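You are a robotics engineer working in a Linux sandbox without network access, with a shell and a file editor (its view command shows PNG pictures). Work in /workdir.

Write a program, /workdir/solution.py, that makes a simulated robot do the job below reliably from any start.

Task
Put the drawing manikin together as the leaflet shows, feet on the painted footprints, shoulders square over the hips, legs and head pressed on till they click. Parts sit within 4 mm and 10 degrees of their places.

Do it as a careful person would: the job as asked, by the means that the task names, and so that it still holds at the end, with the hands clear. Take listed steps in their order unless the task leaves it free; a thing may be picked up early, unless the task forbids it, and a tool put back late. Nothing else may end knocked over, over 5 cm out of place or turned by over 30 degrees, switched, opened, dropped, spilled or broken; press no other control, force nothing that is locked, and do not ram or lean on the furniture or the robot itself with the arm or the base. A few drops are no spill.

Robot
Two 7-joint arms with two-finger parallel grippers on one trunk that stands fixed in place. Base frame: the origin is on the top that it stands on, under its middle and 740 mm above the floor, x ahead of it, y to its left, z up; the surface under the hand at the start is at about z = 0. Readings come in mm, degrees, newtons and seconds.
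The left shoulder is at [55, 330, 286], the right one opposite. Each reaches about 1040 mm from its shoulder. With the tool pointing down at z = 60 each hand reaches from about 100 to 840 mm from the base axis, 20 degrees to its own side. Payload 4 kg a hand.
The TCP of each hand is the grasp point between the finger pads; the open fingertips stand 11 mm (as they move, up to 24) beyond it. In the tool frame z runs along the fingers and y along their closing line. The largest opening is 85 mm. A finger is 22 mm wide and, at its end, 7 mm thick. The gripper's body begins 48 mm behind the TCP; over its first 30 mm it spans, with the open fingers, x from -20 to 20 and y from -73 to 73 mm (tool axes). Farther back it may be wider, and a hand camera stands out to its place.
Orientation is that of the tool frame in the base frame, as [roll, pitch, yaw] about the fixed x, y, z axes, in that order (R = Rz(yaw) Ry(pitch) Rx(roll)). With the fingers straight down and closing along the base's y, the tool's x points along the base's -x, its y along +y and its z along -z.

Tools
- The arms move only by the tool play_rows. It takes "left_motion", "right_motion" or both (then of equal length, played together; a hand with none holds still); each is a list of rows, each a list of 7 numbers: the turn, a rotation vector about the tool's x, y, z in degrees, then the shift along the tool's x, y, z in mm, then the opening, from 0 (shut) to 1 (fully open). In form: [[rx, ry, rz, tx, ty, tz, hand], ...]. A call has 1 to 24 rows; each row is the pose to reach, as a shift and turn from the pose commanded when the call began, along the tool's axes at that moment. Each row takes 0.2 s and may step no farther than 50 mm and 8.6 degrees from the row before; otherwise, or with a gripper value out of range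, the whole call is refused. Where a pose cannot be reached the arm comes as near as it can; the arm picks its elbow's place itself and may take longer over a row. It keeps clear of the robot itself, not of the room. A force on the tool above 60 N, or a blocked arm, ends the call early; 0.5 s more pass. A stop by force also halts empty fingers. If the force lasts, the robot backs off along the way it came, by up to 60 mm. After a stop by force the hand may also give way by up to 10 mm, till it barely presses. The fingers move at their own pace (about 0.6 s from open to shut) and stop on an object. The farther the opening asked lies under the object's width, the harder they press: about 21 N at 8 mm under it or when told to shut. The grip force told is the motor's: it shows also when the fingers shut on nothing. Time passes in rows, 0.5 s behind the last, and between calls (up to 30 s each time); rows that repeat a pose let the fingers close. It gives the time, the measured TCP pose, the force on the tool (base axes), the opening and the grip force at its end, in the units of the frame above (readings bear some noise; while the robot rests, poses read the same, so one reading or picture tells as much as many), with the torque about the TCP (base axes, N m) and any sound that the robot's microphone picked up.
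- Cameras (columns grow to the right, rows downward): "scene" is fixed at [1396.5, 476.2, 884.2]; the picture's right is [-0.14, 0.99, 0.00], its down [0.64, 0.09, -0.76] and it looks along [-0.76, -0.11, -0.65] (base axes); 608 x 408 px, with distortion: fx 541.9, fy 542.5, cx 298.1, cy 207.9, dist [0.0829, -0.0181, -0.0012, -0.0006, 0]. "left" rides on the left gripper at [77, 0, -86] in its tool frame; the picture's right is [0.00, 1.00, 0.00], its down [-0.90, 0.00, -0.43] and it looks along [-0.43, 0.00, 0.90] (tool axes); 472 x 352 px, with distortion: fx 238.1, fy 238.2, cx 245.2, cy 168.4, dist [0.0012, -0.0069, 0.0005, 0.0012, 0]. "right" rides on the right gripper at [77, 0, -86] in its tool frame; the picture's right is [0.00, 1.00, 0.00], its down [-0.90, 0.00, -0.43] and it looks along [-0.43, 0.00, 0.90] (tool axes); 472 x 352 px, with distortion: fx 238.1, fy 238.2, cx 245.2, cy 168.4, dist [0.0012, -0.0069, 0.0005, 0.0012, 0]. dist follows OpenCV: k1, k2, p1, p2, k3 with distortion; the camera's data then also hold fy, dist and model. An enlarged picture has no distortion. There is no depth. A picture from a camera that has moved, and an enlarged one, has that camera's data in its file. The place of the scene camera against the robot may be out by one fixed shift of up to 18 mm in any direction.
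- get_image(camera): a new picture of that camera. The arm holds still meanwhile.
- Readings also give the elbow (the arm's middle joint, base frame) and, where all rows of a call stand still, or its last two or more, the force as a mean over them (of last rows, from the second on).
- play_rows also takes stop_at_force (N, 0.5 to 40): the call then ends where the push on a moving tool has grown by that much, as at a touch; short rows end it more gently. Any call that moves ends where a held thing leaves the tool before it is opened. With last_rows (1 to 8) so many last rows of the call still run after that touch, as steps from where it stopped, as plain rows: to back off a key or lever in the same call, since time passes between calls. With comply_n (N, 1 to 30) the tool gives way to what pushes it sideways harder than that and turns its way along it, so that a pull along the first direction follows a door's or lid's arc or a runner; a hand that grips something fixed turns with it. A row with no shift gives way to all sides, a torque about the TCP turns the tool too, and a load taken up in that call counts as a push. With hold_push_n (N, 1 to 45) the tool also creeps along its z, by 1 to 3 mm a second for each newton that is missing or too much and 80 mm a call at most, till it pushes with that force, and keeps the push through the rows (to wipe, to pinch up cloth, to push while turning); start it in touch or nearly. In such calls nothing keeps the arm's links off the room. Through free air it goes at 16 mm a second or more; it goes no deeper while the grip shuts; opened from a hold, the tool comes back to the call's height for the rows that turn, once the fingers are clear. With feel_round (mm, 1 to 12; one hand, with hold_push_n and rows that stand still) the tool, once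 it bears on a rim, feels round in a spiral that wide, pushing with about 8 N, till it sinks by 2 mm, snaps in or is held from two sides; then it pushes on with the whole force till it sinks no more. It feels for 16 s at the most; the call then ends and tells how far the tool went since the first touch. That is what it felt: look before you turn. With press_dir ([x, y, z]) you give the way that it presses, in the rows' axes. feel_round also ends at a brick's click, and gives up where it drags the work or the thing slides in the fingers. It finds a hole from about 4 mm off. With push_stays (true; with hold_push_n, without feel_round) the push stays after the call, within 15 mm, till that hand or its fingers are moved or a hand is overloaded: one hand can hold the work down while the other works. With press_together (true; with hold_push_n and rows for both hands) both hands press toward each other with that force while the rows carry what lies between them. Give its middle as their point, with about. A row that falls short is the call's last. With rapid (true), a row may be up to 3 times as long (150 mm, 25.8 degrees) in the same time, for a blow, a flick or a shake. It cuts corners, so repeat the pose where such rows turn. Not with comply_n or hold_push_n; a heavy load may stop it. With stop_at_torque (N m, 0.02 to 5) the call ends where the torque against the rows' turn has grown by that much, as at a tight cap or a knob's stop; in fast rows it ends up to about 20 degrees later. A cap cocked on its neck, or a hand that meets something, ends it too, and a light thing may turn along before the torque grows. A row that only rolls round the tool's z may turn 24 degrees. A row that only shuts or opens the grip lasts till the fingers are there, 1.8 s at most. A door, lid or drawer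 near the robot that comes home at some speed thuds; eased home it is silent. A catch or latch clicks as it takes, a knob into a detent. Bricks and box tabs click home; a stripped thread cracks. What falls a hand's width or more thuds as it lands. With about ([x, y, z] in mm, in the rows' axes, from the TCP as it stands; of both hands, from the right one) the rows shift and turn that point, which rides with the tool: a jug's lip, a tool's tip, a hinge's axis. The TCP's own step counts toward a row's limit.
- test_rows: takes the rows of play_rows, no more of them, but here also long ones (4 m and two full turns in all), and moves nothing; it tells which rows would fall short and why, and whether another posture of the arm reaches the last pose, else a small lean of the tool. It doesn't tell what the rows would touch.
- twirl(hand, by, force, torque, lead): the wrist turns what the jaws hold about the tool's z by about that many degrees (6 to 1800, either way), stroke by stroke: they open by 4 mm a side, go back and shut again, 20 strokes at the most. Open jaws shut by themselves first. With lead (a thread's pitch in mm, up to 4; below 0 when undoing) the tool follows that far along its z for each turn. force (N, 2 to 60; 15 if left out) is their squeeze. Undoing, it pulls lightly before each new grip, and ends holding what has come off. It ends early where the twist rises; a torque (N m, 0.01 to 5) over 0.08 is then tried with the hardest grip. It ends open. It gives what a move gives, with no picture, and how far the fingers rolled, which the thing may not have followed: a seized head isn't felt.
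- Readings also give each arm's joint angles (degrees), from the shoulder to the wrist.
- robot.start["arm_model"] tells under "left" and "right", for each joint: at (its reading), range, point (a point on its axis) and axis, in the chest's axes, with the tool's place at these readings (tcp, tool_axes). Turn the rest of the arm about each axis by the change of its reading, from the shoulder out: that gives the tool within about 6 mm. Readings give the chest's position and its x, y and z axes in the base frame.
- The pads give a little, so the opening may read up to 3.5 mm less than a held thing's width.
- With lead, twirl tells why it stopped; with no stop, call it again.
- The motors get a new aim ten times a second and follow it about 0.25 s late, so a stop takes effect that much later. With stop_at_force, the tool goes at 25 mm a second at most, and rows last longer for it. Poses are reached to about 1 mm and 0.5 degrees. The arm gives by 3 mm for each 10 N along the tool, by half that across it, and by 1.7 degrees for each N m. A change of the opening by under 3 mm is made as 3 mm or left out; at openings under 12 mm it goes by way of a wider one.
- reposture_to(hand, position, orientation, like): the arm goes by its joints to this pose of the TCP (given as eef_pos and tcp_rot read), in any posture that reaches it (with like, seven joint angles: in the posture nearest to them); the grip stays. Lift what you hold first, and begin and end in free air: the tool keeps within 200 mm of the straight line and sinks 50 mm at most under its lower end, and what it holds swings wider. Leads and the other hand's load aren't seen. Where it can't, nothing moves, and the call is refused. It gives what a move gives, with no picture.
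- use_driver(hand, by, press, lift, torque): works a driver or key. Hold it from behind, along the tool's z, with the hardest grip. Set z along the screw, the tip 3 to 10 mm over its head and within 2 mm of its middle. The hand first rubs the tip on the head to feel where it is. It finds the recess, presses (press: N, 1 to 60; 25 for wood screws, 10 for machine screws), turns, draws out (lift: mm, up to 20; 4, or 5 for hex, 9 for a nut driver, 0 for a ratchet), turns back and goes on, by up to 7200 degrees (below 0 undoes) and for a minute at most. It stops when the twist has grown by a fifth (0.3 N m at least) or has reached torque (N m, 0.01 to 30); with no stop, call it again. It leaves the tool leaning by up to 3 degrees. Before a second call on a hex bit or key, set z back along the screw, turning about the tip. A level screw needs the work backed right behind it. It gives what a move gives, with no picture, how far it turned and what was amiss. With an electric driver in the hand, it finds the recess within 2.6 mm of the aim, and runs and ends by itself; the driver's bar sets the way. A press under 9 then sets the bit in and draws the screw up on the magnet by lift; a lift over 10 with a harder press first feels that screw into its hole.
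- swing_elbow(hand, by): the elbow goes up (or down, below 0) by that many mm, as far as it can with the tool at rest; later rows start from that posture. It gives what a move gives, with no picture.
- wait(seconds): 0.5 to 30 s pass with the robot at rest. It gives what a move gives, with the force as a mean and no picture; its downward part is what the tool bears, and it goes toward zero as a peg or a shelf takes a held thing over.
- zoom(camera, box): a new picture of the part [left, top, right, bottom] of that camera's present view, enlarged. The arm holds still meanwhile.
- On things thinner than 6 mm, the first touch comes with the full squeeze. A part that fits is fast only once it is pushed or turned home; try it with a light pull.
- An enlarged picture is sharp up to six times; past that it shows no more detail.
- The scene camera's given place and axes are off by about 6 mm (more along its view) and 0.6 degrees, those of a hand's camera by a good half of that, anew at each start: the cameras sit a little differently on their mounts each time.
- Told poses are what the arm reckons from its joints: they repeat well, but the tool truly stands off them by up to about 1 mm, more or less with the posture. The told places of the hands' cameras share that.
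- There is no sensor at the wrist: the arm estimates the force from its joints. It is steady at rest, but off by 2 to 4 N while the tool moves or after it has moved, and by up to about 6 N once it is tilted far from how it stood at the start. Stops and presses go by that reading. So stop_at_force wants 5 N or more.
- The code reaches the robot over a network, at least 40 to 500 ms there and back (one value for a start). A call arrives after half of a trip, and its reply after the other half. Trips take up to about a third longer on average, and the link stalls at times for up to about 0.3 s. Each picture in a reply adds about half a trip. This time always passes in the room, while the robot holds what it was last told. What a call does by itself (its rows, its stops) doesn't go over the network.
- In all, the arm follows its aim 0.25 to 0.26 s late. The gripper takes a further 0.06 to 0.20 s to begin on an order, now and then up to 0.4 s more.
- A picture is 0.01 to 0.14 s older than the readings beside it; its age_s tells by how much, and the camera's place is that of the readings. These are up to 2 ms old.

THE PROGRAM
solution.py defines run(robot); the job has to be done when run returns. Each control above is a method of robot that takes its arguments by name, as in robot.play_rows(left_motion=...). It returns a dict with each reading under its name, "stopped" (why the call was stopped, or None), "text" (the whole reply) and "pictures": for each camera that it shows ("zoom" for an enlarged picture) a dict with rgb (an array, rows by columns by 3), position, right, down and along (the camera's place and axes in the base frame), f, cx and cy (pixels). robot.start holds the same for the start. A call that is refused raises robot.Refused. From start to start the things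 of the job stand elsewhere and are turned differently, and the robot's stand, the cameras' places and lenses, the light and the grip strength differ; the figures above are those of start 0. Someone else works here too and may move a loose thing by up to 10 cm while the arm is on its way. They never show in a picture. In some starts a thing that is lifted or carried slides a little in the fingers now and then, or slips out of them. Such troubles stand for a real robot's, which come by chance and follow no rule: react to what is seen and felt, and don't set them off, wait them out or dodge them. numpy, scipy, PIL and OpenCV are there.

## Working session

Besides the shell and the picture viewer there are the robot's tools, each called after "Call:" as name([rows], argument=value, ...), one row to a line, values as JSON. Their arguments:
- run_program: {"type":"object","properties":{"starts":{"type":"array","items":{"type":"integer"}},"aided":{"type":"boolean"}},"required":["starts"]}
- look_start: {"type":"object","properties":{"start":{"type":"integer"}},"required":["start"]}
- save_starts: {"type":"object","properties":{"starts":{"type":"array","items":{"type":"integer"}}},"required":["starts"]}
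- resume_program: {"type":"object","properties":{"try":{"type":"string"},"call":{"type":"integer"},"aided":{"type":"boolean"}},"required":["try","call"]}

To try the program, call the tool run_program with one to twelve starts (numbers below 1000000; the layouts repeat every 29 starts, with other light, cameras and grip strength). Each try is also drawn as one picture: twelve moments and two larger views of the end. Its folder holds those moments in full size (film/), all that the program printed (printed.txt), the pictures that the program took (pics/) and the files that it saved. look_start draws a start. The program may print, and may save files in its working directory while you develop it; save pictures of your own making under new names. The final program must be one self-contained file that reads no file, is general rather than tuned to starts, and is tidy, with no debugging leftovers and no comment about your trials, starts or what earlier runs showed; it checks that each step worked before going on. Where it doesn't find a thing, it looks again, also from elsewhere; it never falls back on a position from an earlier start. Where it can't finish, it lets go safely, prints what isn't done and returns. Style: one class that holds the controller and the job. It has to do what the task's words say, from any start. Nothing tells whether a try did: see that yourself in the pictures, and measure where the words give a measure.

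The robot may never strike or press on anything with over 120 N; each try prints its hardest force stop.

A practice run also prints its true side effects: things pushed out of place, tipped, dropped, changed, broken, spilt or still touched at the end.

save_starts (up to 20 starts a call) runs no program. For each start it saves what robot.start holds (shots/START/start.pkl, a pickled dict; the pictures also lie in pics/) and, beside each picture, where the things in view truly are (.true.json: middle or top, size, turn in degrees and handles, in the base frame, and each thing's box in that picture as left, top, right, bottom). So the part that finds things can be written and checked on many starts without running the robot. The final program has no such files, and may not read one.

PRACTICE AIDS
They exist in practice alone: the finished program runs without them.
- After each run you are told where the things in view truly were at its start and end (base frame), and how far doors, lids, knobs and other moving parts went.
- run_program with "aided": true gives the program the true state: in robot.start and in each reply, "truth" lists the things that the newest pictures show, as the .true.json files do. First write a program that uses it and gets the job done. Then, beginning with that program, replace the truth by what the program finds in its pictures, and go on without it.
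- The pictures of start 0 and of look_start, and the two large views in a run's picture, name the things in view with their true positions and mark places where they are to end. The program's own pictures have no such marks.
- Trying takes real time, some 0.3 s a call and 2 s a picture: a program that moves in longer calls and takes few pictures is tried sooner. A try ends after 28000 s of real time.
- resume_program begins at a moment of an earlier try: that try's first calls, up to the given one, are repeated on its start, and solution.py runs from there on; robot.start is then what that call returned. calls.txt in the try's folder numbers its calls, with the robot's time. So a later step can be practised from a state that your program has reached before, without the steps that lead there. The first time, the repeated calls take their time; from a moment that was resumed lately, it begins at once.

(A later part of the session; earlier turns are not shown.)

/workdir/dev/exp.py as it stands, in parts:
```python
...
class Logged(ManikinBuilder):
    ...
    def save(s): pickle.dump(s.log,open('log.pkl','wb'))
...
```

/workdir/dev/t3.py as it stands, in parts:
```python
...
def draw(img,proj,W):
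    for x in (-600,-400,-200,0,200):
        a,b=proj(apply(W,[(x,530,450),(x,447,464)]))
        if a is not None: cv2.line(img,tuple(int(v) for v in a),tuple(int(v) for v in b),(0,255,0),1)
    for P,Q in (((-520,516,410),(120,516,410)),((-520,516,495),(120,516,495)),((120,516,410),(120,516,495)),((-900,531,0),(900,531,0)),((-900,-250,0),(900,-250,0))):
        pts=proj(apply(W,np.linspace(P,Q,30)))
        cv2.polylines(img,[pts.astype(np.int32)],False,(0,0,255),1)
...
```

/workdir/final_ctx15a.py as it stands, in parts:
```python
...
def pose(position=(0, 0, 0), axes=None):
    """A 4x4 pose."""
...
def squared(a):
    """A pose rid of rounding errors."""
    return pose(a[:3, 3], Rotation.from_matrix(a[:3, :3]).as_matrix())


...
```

View /workdir/runs/044_start290/film.png

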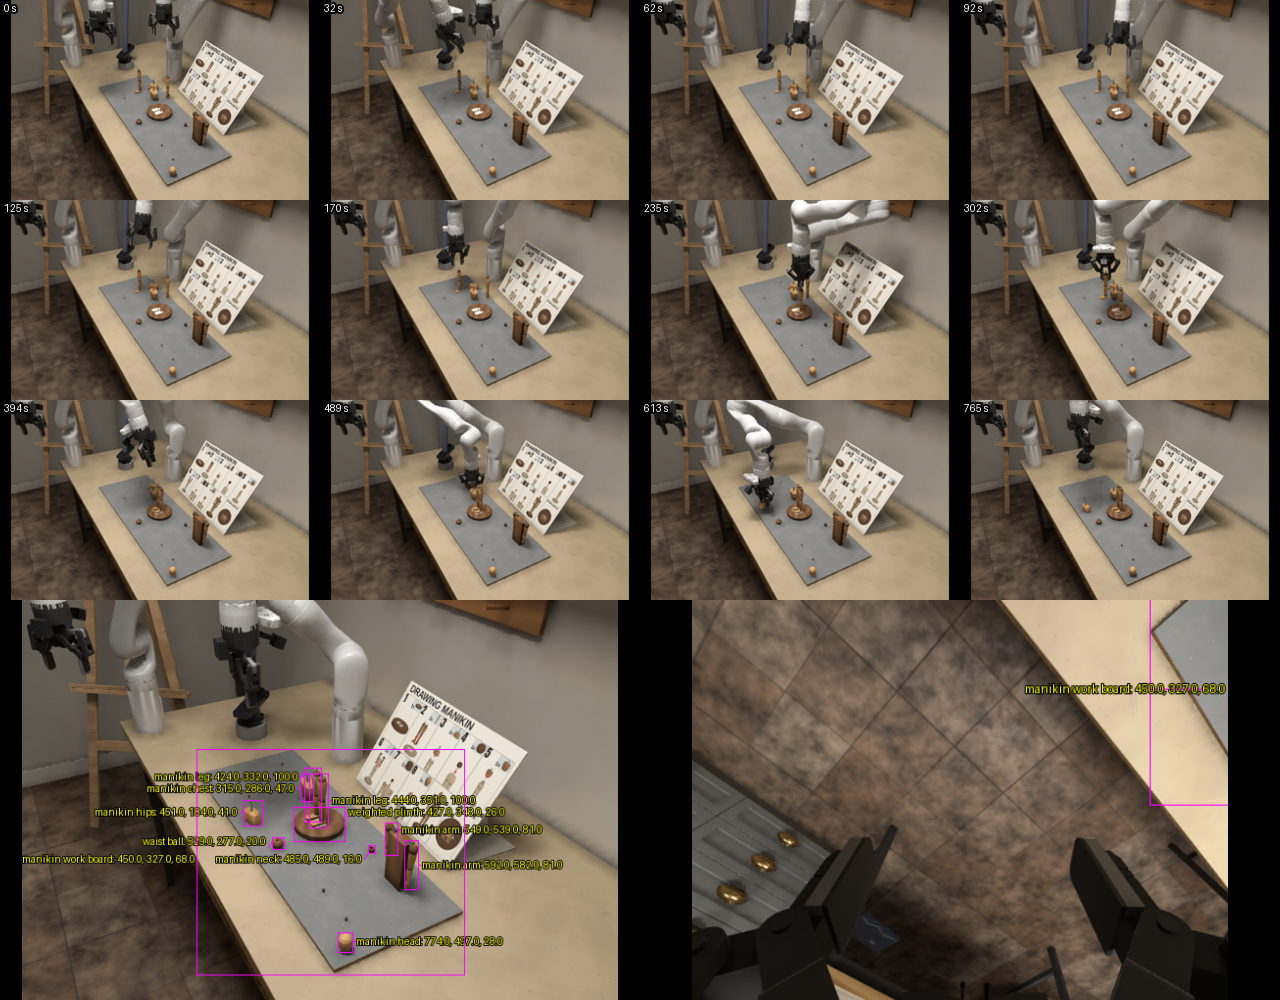

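View /workdir/runs/044_start300/film.png

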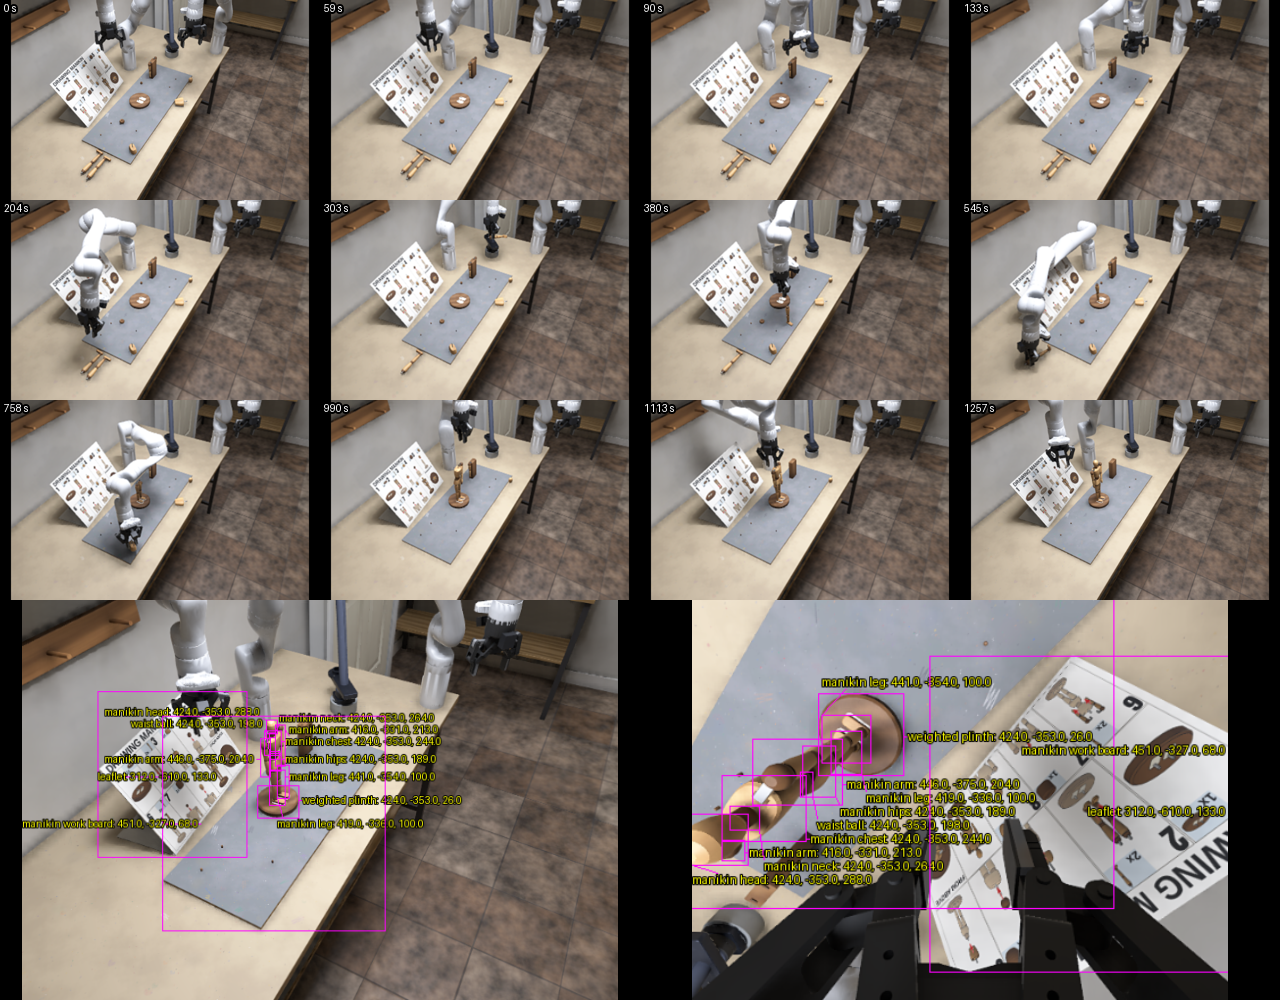

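```bash
cd /workdir && cat src/40_look.py src/20_vision.py
```

```text
    # ------------------------------------------------------------ looking

    def look(self, hand, points=None, margin=0.0):
        """A view from a hand's camera, enlarged to some points with so many mm round them."""
        whole = self.robot.start["pictures"][hand]
        size = np.array(whole["rgb"].shape[1::-1], float)
        low, high = np.zeros(2), size
        if points is not None:
            local = apply(inverse(self.tool(hand) @ self.mount[hand]), np.reshape(points, (-1, 3)))
            scale = whole["f"] / np.maximum(local[:, 2:], 30)
            pixels = local[:, :2] * scale + (whole["cx"], whole["cy"])
            low = np.clip((pixels - margin * scale).min(0), 0, size - 30)
            high = np.clip((pixels + margin * scale).max(0), low + 30, size)
        picture = self.call("zoom", camera=hand, box=[*low.tolist(), *high.tolist()])["pictures"]["zoom"]
        view = read_view(picture, self.tool(hand) @ self.mount[hand])
        view.hiders = [(shape(self.width(h)), self.tool(h), 1.5) for h in HANDS for shape in (finger_pads, finger_links)]
        view.load = [] if self.held is None else [(SHAPES[self.held.kind], self.held.place, 1.5)]
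        return view

    def preview(self, hand, tool):
        """A view that tells what a hand's camera would see from a tool pose, past the fingers and what they hold."""
        view = read_view(self.robot.start["pictures"][hand], tool @ self.mount[hand])
        if self.held is not None:
            view.hiders = [(shape(self.width(hand)), tool, 1.5) for shape in (finger_pads, finger_links)]
            view.hiders.append((SHAPES[self.held.kind], tool @ self.held.hold, 1.5))
        return view

    def look_at(self, hand, things, margin):
        return self.look(hand, joined(things).points, margin)

    def amid(self, views, things, grow=1.5):
        """The views, with all else that is known to be there, grown by so much, hiding these things."""
        others = [(SHAPES[t.kind], t.place, 6.0 if t.kind == "leaflet" else grow) for t in self.loose + self.figure
                  if t.kind != "stud" and not any(t is s for s in things)]
        carried = any(t is self.held for t in things)
        return [changed(view, hiders=view.hiders + others + ([] if carried else view.load)) for view in views]

    def measure(self, views, things, pivot, doubt, reach=4.0, enough=0.8, grow=1.5):
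        """The motion that brings things from where they are thought to be to where the views show them.

        Also tells the share of their outline that agrees with the views then."""
        return best_fit(self.amid(views, things, grow), joined(things), pivot, doubt, reach, enough)

    def calibrate(self, hand):
        """Finds where the hand's camera sits, from the finger pads that it sees."""
        width, tool = self.width(hand), self.tool(hand)
        views = [self.look(hand, apply(tool, (0, side * (width / 2 + 5), fingertip(width) - 15)), 30) for side in (-1, 1)]
        views = [changed(view, camera=CAMERA_MOUNT, hiders=[(finger_links(width), np.eye(4), 1.0)]) for view in views]
        pads = finger_pads(width)
        for start in [shift(x, y) for x in (-4, 0, 4) for y in (-4, 0, 4)]:
            place = fit(views, pads, CAMERA_MOUNT, (4, 4, 4, 0.01, 0.01, 0.01), 5, start)
            share = np.mean([agreement([view], pads, place) for view in views])
            if share > self.mount_share[hand]:
                self.mount[hand], self.mount_share[hand] = inverse(place) @ CAMERA_MOUNT, share

    def face(self, hand, target, distance):
        """Brings a hand's camera to where it sees a point from above. Tells whether it got there."""
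        aim = apply(CAMERA_MOUNT, (0, -0.1 * distance, distance))
        goals = [pose(target) @ turn("z", yaw) @ turn("y", 180 + lean) @ pose(-aim)
                 for yaw in range(0, 360, 30) for lean in (0, -18, 18)]
        return self.visit_nearest(hand, goals, opening=None if self.held else MAX_OPENING)

    # ------------------------------------------------------------ finding the parts

    def ground(self, points):
        """The height of table, board or plinth under some points."""
        on_board = (np.abs(apply(inverse(self.board), points)[..., :2]) < (380, 150)).all(-1)
        on_plinth = np.linalg.norm((points - self.figure[0].place[:3, 3])[..., :2], axis=-1) < 60
        return np.where(on_plinth, 30.0, 10.0 * on_board)

    def wood_in(self, hand, view):
        """The maps of the wood in a view that no known thing accounts for."""
        fixtures = [(SHAPES[t.kind], t.place, 3.0) for t in self.figure + self.loose if t.kind in ("plinth", "rack")]
        view = self.amid([changed(view, hiders=view.hiders + fixtures)], [])[0]
        return wood_maps(view, self.board, self.grey[hand])

    def refine(self, view, small, maps, guess, enough=0.0):
        """A part fitted to a view from a guess, with the merit of that fit; most parts are to be found upright."""
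        body, place = SHAPES[guess.kind], guess.place
        standing = abs(place[2, 2]) > 0.999
        if standing:
            place = shift(z=self.ground(place[:3, 3]) - apply(place, body.points)[:, 2].min()) @ place
        thing, pivot = SimpleNamespace(kind=guess.kind, place=place), pose(apply(place, body.centre))
        doubt = (2.3, 2.3, 0.8, *[0.2 if standing else 5] * 2, 5)
        moved, thing.share = self.measure([view], [thing], pivot, doubt, enough=enough)
        thing.place = moved @ place
        _, covered, size = slide(small, maps, body, thing.place, 0)
        seen = ((silhouette(small, body, thing.place) % 3 > 0) & maps.any(2)).sum()
        thing.upright = thing.kind == "stud" or is_upright(thing.kind, thing.place)
        thing.merit = min(covered / max(maps.sum(2).clip(0).sum(), 1), 1) + thing.share + 0.1 * thing.upright
        thing.sound = thing.share > 0.75 or (thing.share > 0.4 and covered > 0.5 * seen and seen > 0.3 * size)
        return thing

    def likely_poses(self, kind, spot):
        """The ways in which a part may rest at a spot, each with its centre over the origin."""
        poses, body = list(rest_poses(kind)), SHAPES[kind]
        local = apply(inverse(self.board), spot)[:2]
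        beyond = np.abs(local) - (380, 150)
        if abs(beyond.max()) < 30 and kind not in LIMBS:
            outward = self.board[:3, :2] @ (np.sign(local) * (beyond == beyond.max()))
            for angle in (18, 34):
                lean = pose(axes=Rotation.from_rotvec(angle * np.cross(UP, outward), degrees=True).as_matrix())
                leaning = [lean @ rest for rest in rest_poses(kind) if is_upright(kind, rest)]
                poses += [shift(*-apply(p, body.centre)[:2], -apply(p, body.points)[:, 2].min()) @ p for p in leaning]
        return poses

    def guesses(self, small, maps, patch):
        """The kinds and poses of the missing parts whose outlines cover a patch of wood best."""
        found, reach = [], int(np.sqrt(patch.mask.sum())) + 8
        for kind in [kind for kind in PARTS if kind in self.sought()]:
            for rest in self.likely_poses(kind, patch.middle):
                height = apply(rest, SHAPES[kind].centre)[2]
                floor = self.ground(on_level(small, patch.pixel, height + 10))
                place = pose(on_level(small, patch.pixel, height + floor) - height * UP) @ rest
                place, covered, _ = slide(small, maps, SHAPES[kind], place, reach)
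                found.append((covered * (1.1 if is_upright(kind, place) else 1), kind, place))
        found.sort(key=lambda entry: -entry[0])
        best = []
        for covered, kind, place in found[:150]:
            if len(best) < 9 and covered > 0.6 * found[0][0] and all(
                    kind != other or difference(kind, place, pose_) > (17 if kind != "leg" else 32) for other, pose_ in best):
                best.append((kind, place))
        for kind, place in best:
            body = SHAPES[kind]
            for step in (5, 2):
                pivot = pose(apply(place, body.centre))
                turns = [pivot @ turn("z", yaw) @ inverse(pivot) @ place for yaw in (0, -step, step)]
                place = max((slide(small, maps, body, each, 6) for each in turns), key=lambda slid: slid[1])[0]
            yield SimpleNamespace(kind=kind, place=self.let_down(small, body, place))
            if np.ptp(self.ground(apply(place, body.points))) > 0 and kind in LIMBS:
                yield SimpleNamespace(kind=kind, place=settled(body, place, self.ground))

    def let_down(self, view, body, place):
        """A body's pose, moved along the line of sight till it touches the ground."""
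        for _ in range(3):
            points, centre = apply(place, body.points), apply(place, body.centre)
            height = centre[2] - 0.9 * (points[:, 2] - self.ground(points)).min()
            place = pose(on_level(view, project(view, centre)[0], height) - centre) @ place
        return place

    def identify(self, hand, view, spot, presumed=None):
        """What a view shows at a spot, where some known part may be presumed.

        Tells the part, or None, and whether there is any wood at all."""
        small = shrunk(view, min(1.2 * project(view, spot)[1] / view.f, 1.0))
        maps, pixel = self.wood_in(hand, small), project(small, spot)[0]
        patch = min(wood_patches(small, maps), default=None,
                    key=lambda patch: cdist([pixel[::-1]], np.argwhere(patch.mask)).min())
        guesses = [presumed] if presumed else []
        if patch is not None:
            maps = np.where(cv2.dilate(patch.mask.astype(np.uint8), disc(3))[..., None], maps, np.minimum(maps, 0))
            if patch.area < 90:
                guesses.append(SimpleNamespace(kind="stud", place=pose(on_level(small, patch.pixel, 15) - 5 * UP)))
        found = [self.refine(view, small, maps, guess, 0.7) for guess in guesses]
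        if patch is not None and patch.area > 60 and not any(t.upright and t.merit > 1.62 for t in found):
            found += [self.refine(view, small, maps, guess) for guess in self.guesses(small, maps, patch)]
            found.sort(key=lambda thing: -thing.merit)
            found += [self.refine(view, small, maps, thing, 0.75) for thing in found[:2]]
        return max((thing for thing in found if thing.sound), key=lambda thing: thing.merit, default=None), patch is not None

    def missing(self):
        """The kinds of the parts that the figure still lacks, in their order."""
        left = list(ORDER)
        for thing in self.figure[1:]:
            left.remove(thing.kind)
        return left

    def sought(self):
        """The kinds of the parts that may be lying about."""
        return self.missing() + ([self.unchecked.kind] if self.unchecked else [])

    def forget(self, thing):
        self.loose = [t for t in self.loose if t is not thing]

    def recheck(self, hand, thing, strict):
        """Looks whether a known part is still where it was. Unless strict, a poor view doesn't overrule a good one."""
        self.forget(thing)
        points = apply(thing.place, SHAPES[thing.kind].points)
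        found, wood = self.identify(hand, self.look(hand, points, 22), points.mean(0), thing)
        if wood and not strict and (found is None or found.merit < min(thing.merit, SURE)):
            found = thing
        elif found is not None and found.kind == thing.kind:
            place = min((found.place @ same for same in symmetries(thing.kind)), key=lambda p: turning(p, thing.place))
            thing.place, thing.merit, found = place, found.merit, thing
        self.loose += [found] if found else []

    def check_rack(self, hand, whole):
        """Looks for arms at those slots of the rack in which none is known; a hook may have lodged askew there."""
        for slot in self.board @ RACK_SLOTS:
            arm = SimpleNamespace(kind="arm", place=slot)
            if all(apart(t.place, slot)[0] > 25 for t in self.loose) and in_sight(whole, joined([arm]).points).all():
                views = self.amid([self.look_at(hand, [arm], 15)], [arm])
                askew = [slot @ shift(z=8) @ turn("z", angle) @ inverse(slot) for angle in (-18, 0, 18)]
                moved, share = best_fit(views, joined([arm]), slot, (3, 3, 3, 5, 5, 10), 4, 0.7, askew)
                if share > 0.45:
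                    self.loose.append(changed(arm, place=moved @ slot, merit=2))

    def take_grey(self, hand, whole):
        """Notes the tint that the grey board has in a hand's camera."""
        bare = board_top(whole, self.board) & uncovered(self.amid([whole], [])[0]) & (whole.image.max(2) < 245)
        if bare.sum() > 6000:
            self.grey[hand] = np.median(tints(whole.image[bare]), 0)

    def scan(self, hand, target=None):
        """Brings what is known of the parts in a hand's sight up to date, or of those round one part only."""
        whole = self.look(hand)
        if target is None and len(self.overviews) < 7:
            self.overviews.append(whole)
            self.find_leaflet()
        self.take_grey(hand, whole)
        if target is None and not self.has_found(["arm"]):
            self.check_rack(hand, whole)

        def wanted(point):
            return target is None or np.linalg.norm((point - target.place[:3, 3])[:2]) < 150

        for thing in [t for t in self.loose if t.kind in PARTS and not is_hanging(t) and wanted(t.place[:3, 3])]:
            if thing is target or in_sight(self.amid([whole], [thing])[0], joined([thing]).points).mean() > 0.9:
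                self.recheck(hand, thing, thing is target)
        tried = []
        for _ in range(20):
            patches = [patch for patch in wood_patches(whole, self.wood_in(hand, whole))
                       if wanted(patch.middle) and patch.area > (0 if target else 60)
                       and not any((mask & patch.mask).sum() > 0.7 * (mask | patch.mask).sum() for mask in tried)]
            if not patches:
                break
            tried.append(patches[0].mask)
            found, _ = self.identify(hand, self.look(hand, patches[0].corners, 25), patches[0].middle)
            self.loose += [found] if found else []

    # ------------------------------------------------------------ the workplace

    def fixtures(self):
        """The things that go with the board."""
        return self.figure + [t for t in self.loose if t.kind == "rack" or is_hanging(t)]

    def place_board(self, board):
        for thing in self.fixtures():
            thing.place = board @ inverse(self.board) @ thing.place
        self.board = self.workplace = board

    def fit_board(self, views, doubt, reach, enough):
        """Lays the board and what goes with it on the edges in some views. Tells how well they agree."""
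        things = [SimpleNamespace(kind="board", place=self.board)] + self.fixtures()
        moved, share = self.measure(views, things, self.board, doubt, reach, enough)
        self.place_board(level(moved @ self.board))
        return share

    def locate_board(self, hand, spans=(50, 50, 7)):
        """Sets the board's place right from a hand's camera. Tells whether the board shows there."""
        whole, before = self.look(hand), self.board
        board, share = best_stand([changed(whole, hiders=whole.hiders + whole.load)], board_pairs(8), before, spans, (5, 5, 1))
        if share > 0.2:
            self.place_board(board)
            self.fit_board([whole], (8, 8, 0.1, 0.05, 0.05, 2), 16, 0.0)
            views = [whole] + [self.look_at(hand, [t], 20) for t in self.fixtures()
                               if t.kind not in PARTS and in_sight(whole, joined([t]).points).mean() > 0.5]
            if self.fit_board(views, (3, 3, 0.5, 0.05, 0.05, 1), 5, 0.7) > 0.25:
                return True
        self.place_board(before)
        return False

    def find_board_again(self):
        """Looks whether the board has been shifted with all that stands on it; the room stays where it is."""
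        workplace, self.surprises = self.workplace, 0
        found = self.face(self.hand, apply(self.board, STATIONS[0]), 400) and self.locate_board(self.hand, (110, 110, 14))
        self.workplace = workplace
        if found:
            self.scan(self.hand)

    def look_at_scene(self):
        height, width = self.robot.start["pictures"]["scene"]["rgb"].shape[:2]
        picture = self.call("zoom", camera="scene", box=[0, 0, width, height])["pictures"]["zoom"]
        axes = np.column_stack([picture[name] for name in ("right", "down", "along")])
        return read_view(picture, squared(pose(picture["position"], axes)))

    def find_workplace(self):
        """Finds the board, roughly from where the cameras are and then closely with the hand that is farther off."""
        scene, views = self.look_at_scene(), [self.look(hand) for hand in HANDS]
        rough, _ = best_stand([shrunk(view, 0.5) for view in [scene] + views], board_pairs(20), shift(440),
                              (440, 800, 180), (20, 20, 4))
        rough, _ = best_stand([scene], board_pairs(8), rough, (40, 40, 6), (5, 5, 1))
        self.place_board(rough)
        self.near, self.far = sorted(HANDS, key=lambda hand: np.linalg.norm(self.arms[hand].shoulder - rough[:3, 3]))
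        self.hand, end = self.far, np.sign(apply(inverse(rough), self.arms[self.far].shoulder)[0])
        for x in (170, 260, 80):
            if self.face(self.far, apply(rough, (end * x, 0, 10)), 400):
                self.calibrate(self.far)
                if self.locate_board(self.far):
                    scene.camera = self.board @ inverse(rough) @ scene.camera
                    self.overviews = [scene] + views
                    return
        raise RuntimeError("the work board is not to be seen")

    def find_leaflet(self):
        """Finds the leaflet behind the board in all the wide views taken so far."""
        place, _ = best_stand(self.overviews, leaflet_pairs(10), self.board @ shift(y=230), (300, 70, 21), (10, 10, 3))
        place, _ = best_stand(self.overviews, leaflet_pairs(5), place, (12, 12, 3), (3, 3, 1))
        self.loose = [t for t in self.loose if t.kind != "leaflet"] + [SimpleNamespace(kind="leaflet", place=place)]


# ---------------------------------------------------------------- pictures

# How warmth and brightness tend to drop across the outline of each tone.
EDGE_SIGNS = {"light": (1, 0), "dark": (1, -0.5), "steel": (-0.5, 0), "black": (0, -1), "white": (-1, 1),
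              "grey": (-1, 0), "hole": (0, -1), "crease": (0, 0)}


def tints(colours):
    """Log ratios of red to green and of green to blue."""
    return -np.diff(np.log(colours + 4), axis=-1)


def read_view(picture, camera):
    """A picture with its camera's pose; hiders and load will list what stands in the way."""
    image = cv2.GaussianBlur(picture["rgb"].astype(np.float32), (0, 0), 0.8)
    return SimpleNamespace(image=image, camera=camera, f=picture["f"], centre=np.array([picture["cx"], picture["cy"]]),
                           size=np.array(image.shape[1::-1]), hiders=[], load=[])


def shrunk(view, factor):
    image = cv2.resize(view.image, None, fx=factor, fy=factor, interpolation=cv2.INTER_AREA)
    return changed(view, image=image, f=view.f * factor, centre=(view.centre + 0.5) * factor - 0.5,
                   size=np.array(image.shape[1::-1]))


def project(view, points):
    """Pixels and depths of points."""
    local = (points - view.camera[:3, 3]) @ view.camera[:3, :3]
    depth = np.maximum(local[..., 2], 1.0)
    return local[..., :2] / depth[..., None] * view.f + view.centre, depth


def on_level(view, pixels, height):
    """The points at a height that show at some pixels."""
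    rays = (pixels - view.centre) / view.f @ view.camera[:3, :2].T + view.camera[:3, 2]
    return view.camera[:3, 3] + rays * (height - view.camera[2, 3]) / np.minimum(rays[..., 2:], -0.05)


def in_frame(view, pixels, border=0.0):
    return ((pixels >= border) & (pixels <= view.size - 1 - border)).all(-1)


def sample(image, pixels):
    """Values of an image at a two-dimensional array of pixels."""
    return cv2.remap(image, pixels.astype(np.float32), None, cv2.INTER_LINEAR, borderMode=cv2.BORDER_REPLICATE)


def hidden(view, points, body, place, grow):
    """Which points a body, grown by so much, hides from the camera."""
    back = inverse(place)
    eye, points = apply(back, view.camera[:3, 3]), apply(back, points)
    result, rays = np.zeros(len(points), bool), unit(points - eye)
    for piece in body.pieces:
        middle = piece.points.mean(0)
        reach = np.linalg.norm(piece.points - middle, axis=1).max() + abs(grow)
        open_ones = np.flatnonzero(~result & (np.linalg.norm(np.cross(rays, middle - eye), axis=1) < reach))
        slope = (points[open_ones] - eye) @ piece.planes[:, :3].T
        slope[np.abs(slope) < 1e-9] = 1e-9
        crossing = (grow - piece.planes[:, 3] - piece.planes[:, :3] @ eye) / slope
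        enters = np.where(slope < 0, crossing, 0.0).max(1)
        result[open_ones] = enters < np.where(slope > 0, crossing, 1.0).min(1)
    return result


def in_sight(view, points):
    """Which points are in the picture and behind nothing else that is known."""
    pixels, depth = project(view, points)
    seen = in_frame(view, pixels, 3) & (depth > 20)
    for body, place, grow in view.hiders:
        seen[seen] = ~hidden(view, points[seen], body, place, grow)
    return seen


def outline(view, body, place, spacing=1.0):
    """Points on the edges that a body shows, with their pixels, outward normals and piece or mark."""
    found, lifts = [], [np.zeros(3)] * len(body.pieces) + [place[:3, :3] @ m.lift for m in body.marks]
    for owner, item in enumerate(body.pieces + body.marks):
        loop = apply(place, item.points)
        pixels, depth = project(view, loop)
        order = cv2.convexHull(pixels.astype(np.float32), returnPoints=False)[:, 0]
        loop, pixels, depth = (a[np.r_[order, order[0]]] for a in (loop, pixels, depth))
        sides = np.diff(pixels, axis=0)
        run = np.r_[0, np.cumsum(np.linalg.norm(sides, axis=1) + 1e-6)]
        step = max(3.0, spacing * view.f / depth.mean(), run[-1] / 250)
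        stops = np.arange(step / 2, run[-1], step)
        side = np.searchsorted(run, stops) - 1
        share = (stops - run[side]) / np.diff(run)[side]
        share = share * depth[side] / (share * depth[side] + (1 - share) * depth[side + 1])
        points = loop[side] + share[:, None] * (loop[side + 1] - loop[side])
        normals, plain = unit(sides[side])[:, ::-1] * (1, -1), np.ones(len(side), bool)
        if lifts[owner].any():
            sunk = project(view, points + lifts[owner])[0] - project(view, points)[0]
            plain = (sunk * normals).sum(1) > -1.2 * view.f / depth.mean()
            plain &= unit(view.camera[:3, 3] - loop[0]) @ unit(lifts[owner]) > 0.3
        found.append(np.column_stack([points, normals, np.full(len(side), owner)])[plain])
    found = np.vstack(found)
    found = found[in_sight(view, found[:, :3])]
    found = found[~hidden(view, found[:, :3] + np.array(lifts)[found[:, 5].astype(int)], body, place, -0.15)]
    pixels, depth = project(view, found[:, :3])
    owners, signs = found[:, 5].astype(int), np.array([EDGE_SIGNS[item.tone] for item in body.pieces + body.marks])
    return SimpleNamespace(points=found[:, :3], pixels=pixels, normals=found[:, 3:5], owners=owners,
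                           signs=signs[owners], scale=view.f / depth)


def find_edges(view, line, reach):
    """For outline points, how many mm outward the best edge within reach lies, and how far to trust it."""
    span = max(2.5, reach * np.median(line.scale))
    step = max(0.5, span / 14)
    offsets = np.arange(-np.ceil(span / step) - 2, np.ceil(span / step) + 3) * step
    across = line.pixels[:, None] + offsets[:, None] * line.normals[:, None]
    sideways = line.normals[:, None, ::-1] * (1.5, -1.5)
    colours = sum(sample(view.image, across + s * sideways) for s in (-1, 0, 1)) / 3
    drop = colours[:, :-4] - colours[:, 4:] if step < 0.8 else colours[:, 1:-3] - colours[:, 3:-1]
    drop /= 25 + colours.mean((1, 2), keepdims=True)
    tint = tints(colours + 8)
    fading = tint[:, :-4] - tint[:, 4:]
    contrast = np.hypot(np.abs(drop).mean(2), 1.5 * np.linalg.norm(fading, axis=2))
    expected = line.signs[:, :1] * (fading @ (1, 0.5)) / 0.06 + line.signs[:, 1:] * drop.mean(2) / 0.15
    fitting = (1 + np.clip(expected, -0.85, 2))[:, 1:-1]
    offsets, inner = offsets[3:-3], contrast[:, 1:-1]
    peaks = (inner >= contrast[:, :-2]) & (inner >= contrast[:, 2:])
    merit = peaks * np.sqrt(inner) * fitting * np.exp(-0.5 * (offsets / span) ** 2)
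    best, rows = merit.argmax(1), np.arange(len(merit))
    before, top, after = (contrast[rows, best + i] for i in range(3))
    fine = np.clip(0.5 * (after - before) / np.maximum(2 * top - before - after, 1e-6), -0.5, 0.5)
    misses = (offsets[best] + fine * step) / line.scale
    trust = peaks.any(1) * np.clip(top / 0.12 - 0.25, 0, 1) * np.minimum(fitting[rows, best] / 2, 1)
    return misses, trust * in_sight(view, line.points + misses[:, None] * line.normals @ view.camera[:3, :2].T)


def edge_equations(view, body, place, reach):
    """Weighted outline points: how each one's edge moves as the point does, and how far it has to."""
    line = outline(view, body, place, max(1.0, reach / 2))
    if len(line.points) < 3:
        return np.empty((0, 3)), np.empty((0, 3)), np.empty(0)
    misses, trust = find_edges(view, line, reach)
    slant = ((line.pixels - view.centre) * line.normals).sum(1) / view.f
    pulls = np.column_stack([line.normals, -slant]) @ view.camera[:3, :3].T
    blur = np.hypot(0.12, 0.5 / line.scale)
    weights = np.sqrt(trust) / (1 + (misses / np.maximum(blur, reach / 3)) ** 2) / (3 * blur)
    return line.points, pulls * weights[:, None], misses * weights


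def fit(views, body, pivot, doubt, widest=4.0, start=None):
    """The motion that lays a body's outline on the edges in the pictures, sought at first so many mm round it.

    doubt tells how far (mm, degrees) the body may be out along and about the axes of the pose pivot."""
    stiffness = 1 / (np.array(doubt, float) * ((1,) * 3 + (np.pi / 180,) * 3)) ** 2
    pivot = squared(pivot)
    moved = np.eye(4) if start is None else inverse(pivot) @ start @ pivot
    for reach in [*np.geomspace(widest, 0.5, int(3 * np.log(widest / 0.5)) + 2), 0.5]:
        place = pivot @ moved @ inverse(pivot)
        numbers = np.r_[moved[:3, 3], Rotation.from_matrix(moved[:3, :3]).as_rotvec()]
        points, pulls, misses = map(np.concatenate, zip(*(edge_equations(v, body, place, reach) for v in views)))
        pulls = pulls @ pivot[:3, :3]
        rows = np.hstack([pulls, np.cross(apply(inverse(pivot), points) - moved[:3, 3], pulls)])
        step = np.linalg.solve(rows.T @ rows + np.diag(stiffness), rows.T @ misses - stiffness * numbers)
        moved = pose(moved[:3, 3] + step[:3], Rotation.from_rotvec(step[3:]).as_matrix() @ moved[:3, :3])
    return squared(pivot @ moved @ inverse(pivot))


def on_edges(view, body, place):
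    """How many mm of a body's outline a view shows, if that is enough to judge by, and how many of them lie on edges."""
    line = outline(view, body, place)
    each = np.maximum(1.0, 3 / line.scale)
    if each.sum() <= 17:
        return 0.0, 0.0
    misses, trust = find_edges(view, line, 1.2)
    return each.sum(), each @ ((trust > 0.15) & (np.abs(misses) < np.hypot(0.45, 0.9 / line.scale)))


def agreement(views, body, place, expected=0.0):
    """The least share of a body's outline that lies on edges, over the views that show enough of it.

    Of outline that the views were expected to show, in mm, but that is hidden, a third counts as found."""
    shown, found = np.array([on_edges(view, body, place) for view in views]).T
    whole = np.maximum(shown, expected)
    return min((found + (whole - shown) / 3)[shown > 0] / whole[shown > 0], default=0.0)


def evidence(views, body, place):
    """How many mm more of a body's outline lie on edges than off them."""
    return sum(2 * found - shown for shown, found in (on_edges(view, body, place) for view in views))


def best_fit(views, body, pivot, doubt, reach, enough, others=()):
    """As fit, but tried from other starts too, and anew from all round the result till the agreement is enough.

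    Also tells that agreement."""
    nudges = 1.5 * np.vstack([np.diag(doubt), -np.diag(doubt)])
    nudges = pivot @ motions(nudges[np.abs(nudges).max(1) > 3.5]) @ inverse(pivot)
    best, starts = (np.eye(4), -1.0), [np.eye(4), *others]
    expected = [on_edges(view, body, np.eye(4))[0] for view in views]
    while best[1] < enough and starts:
        fits = [fit(views, body, pivot, doubt, reach, start) for start in starts]
        moved, share = max(((m, agreement(views, body, m, expected)) for m in fits), key=lambda pair: pair[1])
        if share < best[1] + 0.04:
            break
        best, starts = (moved, share), [moved @ nudge for nudge in nudges]
    return best
```

```bash
cd /workdir && ls runs/044_start290/pics | grep png | tr '\n' ' ' | cut -c1-600; cat runs/044_start290/pics/021_zoom.json; cat runs/044_start290/pics/000_left.json; grep -n "CAMERA_MOUNT" src/10_head.py src/15_shapes.py; cat > dev/sheet.py <<'EOF'
import sys,glob
from PIL import Image,ImageDraw
d=sys.argv[1];ids=eval(sys.argv[2]);cols=int(sys.argv[3]);w=int(sys.argv[4])
h=w*3//4
S=Image.new('RGB',(cols*w,-(-len(ids)//cols)*h))
for k,i in enumerate(ids):
    f=glob.glob(f'/workdir/runs/{d}/pics/{i:03d}_*.png')[0]
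    im=Image.open(f).convert('RGB');im.thumbnail((w,h));ImageDraw.Draw(im).text((3,3),str(i),fill=(0,255,0))
    S.paste(im,(k%cols*w,k//cols*h))
S.save('/tmp/a.png')
EOF
```

```text
000_left.png 000_right.png 000_scene.png 001_zoom.png 002_zoom.png 003_zoom.png 006_zoom.png 007_zoom.png 008_zoom.png 009_zoom.png 010_zoom.png 011_zoom.png 012_zoom.png 014_zoom.png 016_zoom.png 018_zoom.png 019_zoom.png 028_zoom.png 029_zoom.png 030_zoom.png 031_zoom.png 032_zoom.png 033_zoom.png 035_zoom.png 036_zoom.png 038_zoom.png 040_zoom.png 041_zoom.png 043_zoom.png 044_zoom.png 046_zoom.png 049_zoom.png 050_zoom.png 051_zoom.png 052_zoom.png 054_zoom.png 055_zoom.png 056_zoom.png 058_zoom.png 063_zoom.png 064_zoom.png 065_zoom.png 066_zoom.png 068_zoom.png 069_zoom.png 070_zoom.png 
{"position": [140.4, 307.5, 414.1], "right": [-0.0001, 1.0, 0.0007], "down": [0.9021, -0.0002, 0.4314], "along": [0.4314, 0.0007, -0.9021], "f": 238.1, "cx": 245.2, "cy": 168.4, "fy": 238.2, "dist": [0.0012, -0.0069, 0.0005, 0.0012, 0], "model": "radial", "age_s": 0.04}src/10_head.py:180:CAMERA_MOUNT = shift(77, 0, -86) @ turn("y", -25.5) @ turn("z", 90)cat: runs/044_start290/pics/021_zoom.json: No such file or directory
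```

```bash
cd /workdir && cat dev/state.py; cat dev/exp.py | head -120
```

```text
"""rebuild a builder from a log entry"""
from fake import *
def rebuild(run,i,start=None,joints=None):
    L=pickle.load(open(f'/workdir/runs/{run}/log.pkl','rb'));p=L[i];k=int(run.split('start')[1])
    F=Fake(start if start is not None else (k if os.path.exists(f'/workdir/shots/{k}') else k%29));b=Logged(F)
    for h in HANDS:
        q=np.array((joints or {}).get(h,p.get('joints',{}).get(h,F.r[h+'_joint angles'])),float)
        if not(joints and h in joints): q=approach(b.arms[h],q[None],p['tool'][h],8)[0][0]
        F.r[h+'_grip_width']=p['width'][h];b.opening[h]=p['width'][h];b.readings.update(F.put(h,q,0))
    b.board=b.workplace=p['board'];b.near,b.far=HANDS if b.board[1,3]>0 else HANDS[::-1];b.hand=p['hand']
    b.loose=[SimpleNamespace(kind=a,place=P) for a,P,w in p['things'] if w=='loose']
    b.figure=[SimpleNamespace(kind=a,place=P,seat=np.eye(4)) for a,P,w in p['things'] if w=='figure']
    for t in b.figure[1:]: t.seat=min(PARTS[t.kind].seats,key=lambda s:apart(b.figure[0].place@s,t.place)[0])
    return b,F,L
"""truth-aided development subclass with logging"""
import pickle,time,glob,sys,traceback
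for f in sorted(glob.glob('/workdir/src/*.py')): 
    pass
SRC=''.join(open(f).read() for f in sorted(glob.glob('/workdir/src/*.py')))
open('/tmp/built_%d.py'%__import__('os').getpid(),'w').write(SRC)
exec(compile(SRC,'/tmp/built_%d.py'%__import__('os').getpid(),'exec'))
np.set_printoptions(precision=1,suppress=True,linewidth=170)
def down(p,yaw,tilt=0): return pose(p)@turn('z',yaw)@turn('y',tilt)@turn('x',180)
def kind_of(t): return t['name'].split()[-1]
def true_pose(t):
    k=kind_of(t);P=pose([*t['centre'][:2],t['foot_top_z'][0]])@turn('z',t['yaw'])
    if k=='leg': P=P@shift(0,9.9,0)
    if k=='arm': P=pose([*t['centre'][:2],135.3])@turn('z',t['yaw'])@shift(-11.4,0,0)@turn('y',3)
    if k=='leaflet': P=P@shift(0,-96.5,0)
    return P
class Logged(ManikinBuilder):
    quiet=False
    def __init__(s,robot):
        super().__init__(robot);s.log=[];s.t0=time.time()
    def call(s,name,**k):
        r=super().call(name,**k)
        if name=='zoom': s.pic=dict(r['pictures']['zoom']);s.pic['truth']=r.get('truth');return r
        h=k.get('hand') or ('left' if 'left_motion' in k else 'right')
        if 'clock' in r and not s.quiet:
            opt={a:b for a,b in k.items() if not a.endswith('motion') and a not in('hand','position','orientation','like','press_dir')}
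            print(f"{r['clock']:6.1f}",name[:4],h[0],len(k.get(h+'_motion',[])),opt or '',s.tool(h)[:3,3],'q',np.round(s.joints(h)).astype(int),'F',np.array(r[h+'_contact_force']),'w',s.width(h),r.get(h+'_gripper_force'),[l for l in r['text'].split('\n') if not l.startswith(('left_','right_','chest','clock')) and 'joints allow' not in l] or '')
        return r
    def look(s,hand,*a,**k):
        v=super().look(hand,*a,**k);p=s.pic
        p.update(tag=sys._getframe(1).f_code.co_name,hand=hand,tool={h:s.tool(h) for h in HANDS},joints={h:s.joints(h) for h in HANDS},width={h:s.width(h) for h in HANDS},mount=s.mount[hand],grey=s.grey.get(hand),board=s.board,
                 things=[(t.kind,t.place.copy(),w) for w,l in(('loose',s.loose),('figure',s.figure),('held',[s.held] if s.held else [])) for t in l],clock=s.readings['clock'])
        s.log.append(p);return v
    def measure(s,views,things,pivot,doubt,*a,**k):
        m,share=super().measure(views,things,pivot,doubt,*a,**k);d=inverse(pivot)@m@pivot
        if not s.quiet and sys._getframe(1).f_code.co_name!='refine': print('       fit',sys._getframe(1).f_code.co_name,len(s.log)-1,[t.kind for t in things],d[:3,3],Rotation.from_matrix(d[:3,:3]).as_rotvec(degrees=True),round(share,2))
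        return m,share
    def identify(s,hand,view,spot,known=None):
        t0=time.time();t,wood=super().identify(hand,view,spot,known);presumed=[known] if known else [];s.log[-1].update(spot=spot,presumed=[(p.kind,p.place.copy()) for p in presumed],missing=s.sought(),found=t and (t.kind,t.place.copy(),t.merit))
        print('       identify',len(s.log)-1,apply(inverse(s.board),spot).round(),[p.kind for p in presumed],'->',t and (t.kind,apply(inverse(s.board)@t.place,SHAPES[t.kind].centre),t.place[2,:3].round(2).tolist(),round(float(t.merit),2)),round(time.time()-t0,1));return t,wood
    def choose_grip(s,thing,grips,goals):
        t0=time.time();g=super().choose_grip(thing,grips,goals)
        print('===== grip',thing.kind,len(goals),g and ('cost',round(g.cost),'width',g.width,'at',g.tool[:3,3],'z',g.tool[:3,2],'y',g.tool[:3,1],'tilt',round(float(tilt(thing.place@g.tool)))),round(time.time()-t0,1));return g
    def report(s):
        print('BOARD',s.board[:2,3],round(heading(s.board),1),'mounts',[((s.mount[h]-CAMERA_MOUNT)[:3,3],round(float(s.mount_share[h]),2)) for h in HANDS])
        for t in s.loose:
            P=SHAPES[t.kind].points;print('LOOSE',t.kind,apply(t.place,(P.min(0)+P.max(0))/2),'yaw',round(heading(t.place)),'tilt',round(float(np.degrees(np.arccos(np.clip(t.place[2,2],-1,1))))))
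    def save(s): pickle.dump(s.log,open('log.pkl','wb'))
class X(Logged):
    def from_truth(s):
        T=s.robot.start['truth'];b=[t for t in T if kind_of(t)=='board'][0];s.board=pose([*b['centre'][:2],0])@turn('z',b['yaw'])
        s.loose=[SimpleNamespace(kind=kind_of(t),place=true_pose(t)) for t in T if kind_of(t) not in('board','plinth')]
        s.loose.append(SimpleNamespace(kind='rack',place=s.board@shift(250,80,10)))
        s.figure=[SimpleNamespace(kind='plinth',place=s.board@shift(0,30,10))]
        s.near,s.far=HANDS if s.board[1,3]>0 else HANDS[::-1]
```

```bash
cd /workdir && cat > dev/pics.py <<'EOF'
from exp import *
import json
from PIL import Image
def load(run):
    calls=[l.split() for l in open(f'/workdir/runs/{run}/calls.txt')]
    zs=[int(c[0]) for c in calls if c[3]=='zoom']
    fs=sorted(glob.glob(f'/workdir/runs/{run}/pics/*_zoom.png'))
    P={}
    for z,f in zip(zs,fs):
        p=json.load(open(f[:-3]+'json'));p['file']=f;P[z]=p
    print(len(zs),len(fs))
    return P
def pic(p):
    p['rgb']=np.array(Image.open(p['file']).convert('RGB'));return p
def cam(p): return squared(pose(p['position'],np.column_stack([p[n] for n in('right','down','along')])))
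def sheet(P,ids,cols=4,w=320,draw=None):
    from PIL import ImageDraw
    h=w*3//4;S=Image.new('RGB',(cols*w,-(-len(ids)//cols)*h))
    for k,i in enumerate(ids):
        im=Image.open(P[i]['file']).convert('RGB')
        if draw: im=draw(i,im)
        s=min(w/im.width,h/im.height);im=im.resize((int(im.width*s),int(im.height*s)));ImageDraw.Draw(im).text((3,3),str(i),fill=(0,255,0));S.paste(im,(k%cols*w,k//cols*h))
    S.save('/tmp/a.png')
EOF
cd dev && python3 -c "
from pics import *
P=load('044_start290');print(P[21]);sheet(P,[5,6,21,22,23,24,73,75,77,78,85,127,173,177,183,200],4,380)"
```

```text
128 128
{'position': [219.5, 314.1, 326.6], 'right': [-0.0019, 1.0, 0.0028], 'down': [0.7252, -0.0005, 0.6885], 'along': [0.6885, 0.0034, -0.7252], 'f': 622.2, 'cx': 514.5, 'cy': -24.9, 'age_s': 0.026, 'file': '/workdir/runs/044_start290/pics/028_zoom.png'}Traceback (most recent call last):
  File "<string>", line 3, in <module>
    P=load('044_start290');print(P[21]);sheet(P,[5,6,21,22,23,24,73,75,77,78,85,127,173,177,183,200],4,380)
                                        ~~~~~^^^^^^^^^^^^^^^^^^^^^^^^^^^^^^^^^^^^^^^^^^^^^^^^^^^^^^^^^^^^^^
  File "/workdir/dev/pics.py", line 20, in sheet
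    im=Image.open(P[i]['file']).convert('RGB')
                  ~^^^
KeyError: 73
```

View /tmp/a.png

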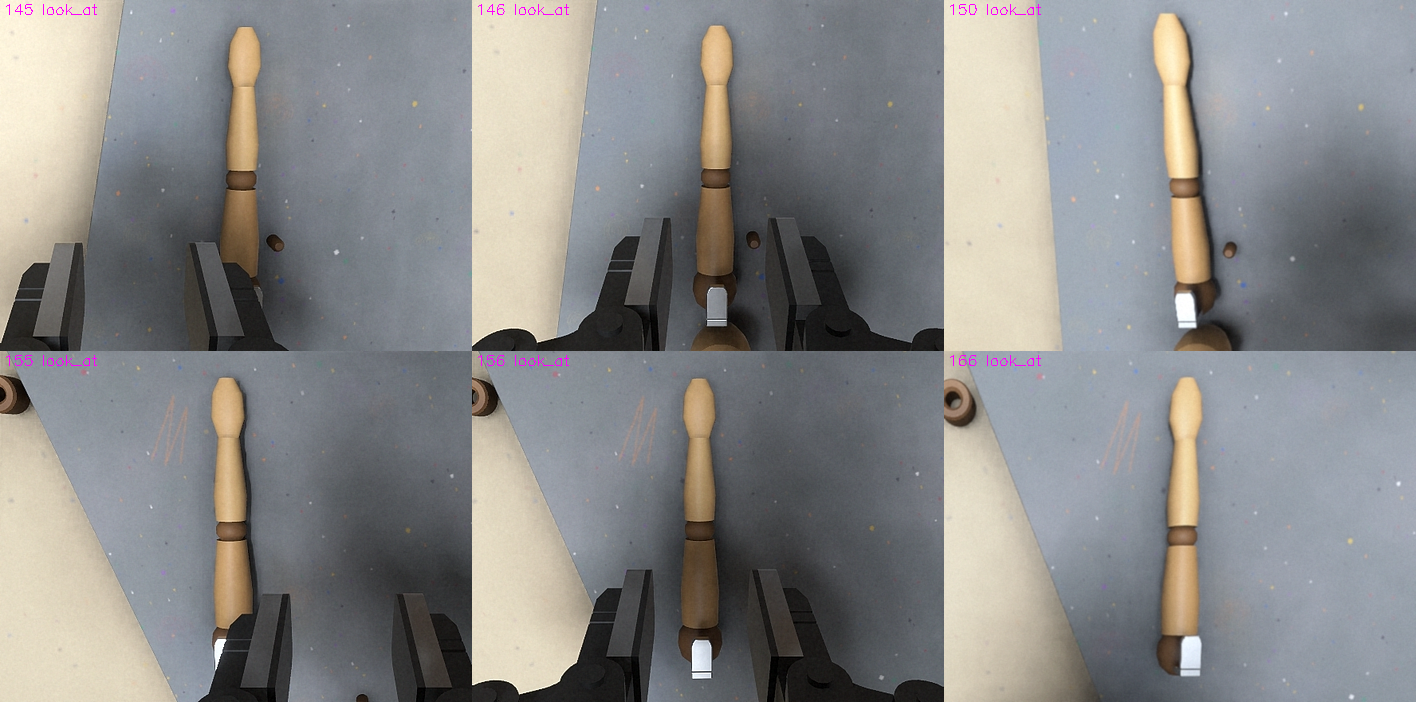

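```bash
cd /workdir/dev && python3 -c "
from pics import *
P=load('044_start290');sheet(P,[5,6,21,22,23,24,72,74,77,78,85,127,173,177,183,200],4,380)
for i in (1,2,3,5,6,21,22): print(i,P[i])
"; cat ../runs/044_start290/pics/000_right.json
```

```text
128 128
1 {'position': [1417.2, 639.8, 797.4], 'right': [-0.2779, 0.9606, 0.0], 'down': [0.554, 0.1602, -0.817], 'along': [-0.7848, -0.227, -0.5767], 'f': 550.7, 'cx': 298.5, 'cy': 208.3, 'age_s': 0.051, 'file': '/workdir/runs/044_start290/pics/001_zoom.png'}
2 {'position': [140.5, 307.4, 414.2], 'right': [-0.0004, 1.0, 0.0003], 'down': [0.902, 0.0001, 0.4316], 'along': [0.4316, 0.0004, -0.902], 'f': 232.7, 'cx': 246.6, 'cy': 167.9, 'age_s': 0.031, 'file': '/workdir/runs/044_start290/pics/002_zoom.png'}
3 {'position': [296.1, 53.9, 406.2], 'right': [-0.0001, 1.0, 0.0015], 'down': [0.9016, -0.0006, 0.4325], 'along': [0.4325, 0.0014, -0.9016], 'f': 232.7, 'cx': 246.6, 'cy': 167.9, 'age_s': 0.039, 'file': '/workdir/runs/044_start290/pics/003_zoom.png'}
5 {'position': [322.5, 232.5, 412.6], 'right': [0.499, 0.8666, 0.0006], 'down': [0.8592, -0.4948, 0.1297], 'along': [0.1127, -0.0642, -0.9915], 'f': 622.2, 'cx': 514.5, 'cy': -24.9, 'age_s': 0.04, 'file': '/workdir/runs/044_start290/pics/006_zoom.png'}
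6 {'position': [322.5, 232.4, 412.7], 'right': [0.4988, 0.8667, 0.001], 'down': [0.8593, -0.4947, 0.1295], 'along': [0.1128, -0.0636, -0.9916], 'f': 624.2, 'cx': -41.7, 'cy': -24.8, 'age_s': 0.05, 'file': '/workdir/runs/044_start290/pics/007_zoom.png'}
21 {'position': [219.5, 314.1, 326.6], 'right': [-0.0019, 1.0, 0.0028], 'down': [0.7252, -0.0005, 0.6885], 'along': [0.6885, 0.0034, -0.7252], 'f': 622.2, 'cx': 514.5, 'cy': -24.9, 'age_s': 0.026, 'file': '/workdir/runs/044_start290/pics/028_zoom.png'}
22 {'position': [219.5, 314.1, 326.6], 'right': [-0.0019, 1.0, 0.0028], 'down': [0.7252, -0.0005, 0.6885], 'along': [0.6885, 0.0034, -0.7252], 'f': 624.2, 'cx': -41.7, 'cy': -24.8, 'age_s': 0.037, 'file': '/workdir/runs/044_start290/pics/029_zoom.png'}
{"position": [296.2, 54.0, 406.2], "right": [0.0001, 1.0, 0.0017], "down": [0.9016, -0.0009, 0.4325], "along": [0.4325, 0.0014, -0.9016], "f": 238.1, "cx": 245.2, "cy": 168.4, "fy": 238.2, "dist": [0.0012, -0.0069, 0.0005, 0.0012, 0], "model": "radial", "age_s": 0.037}
```

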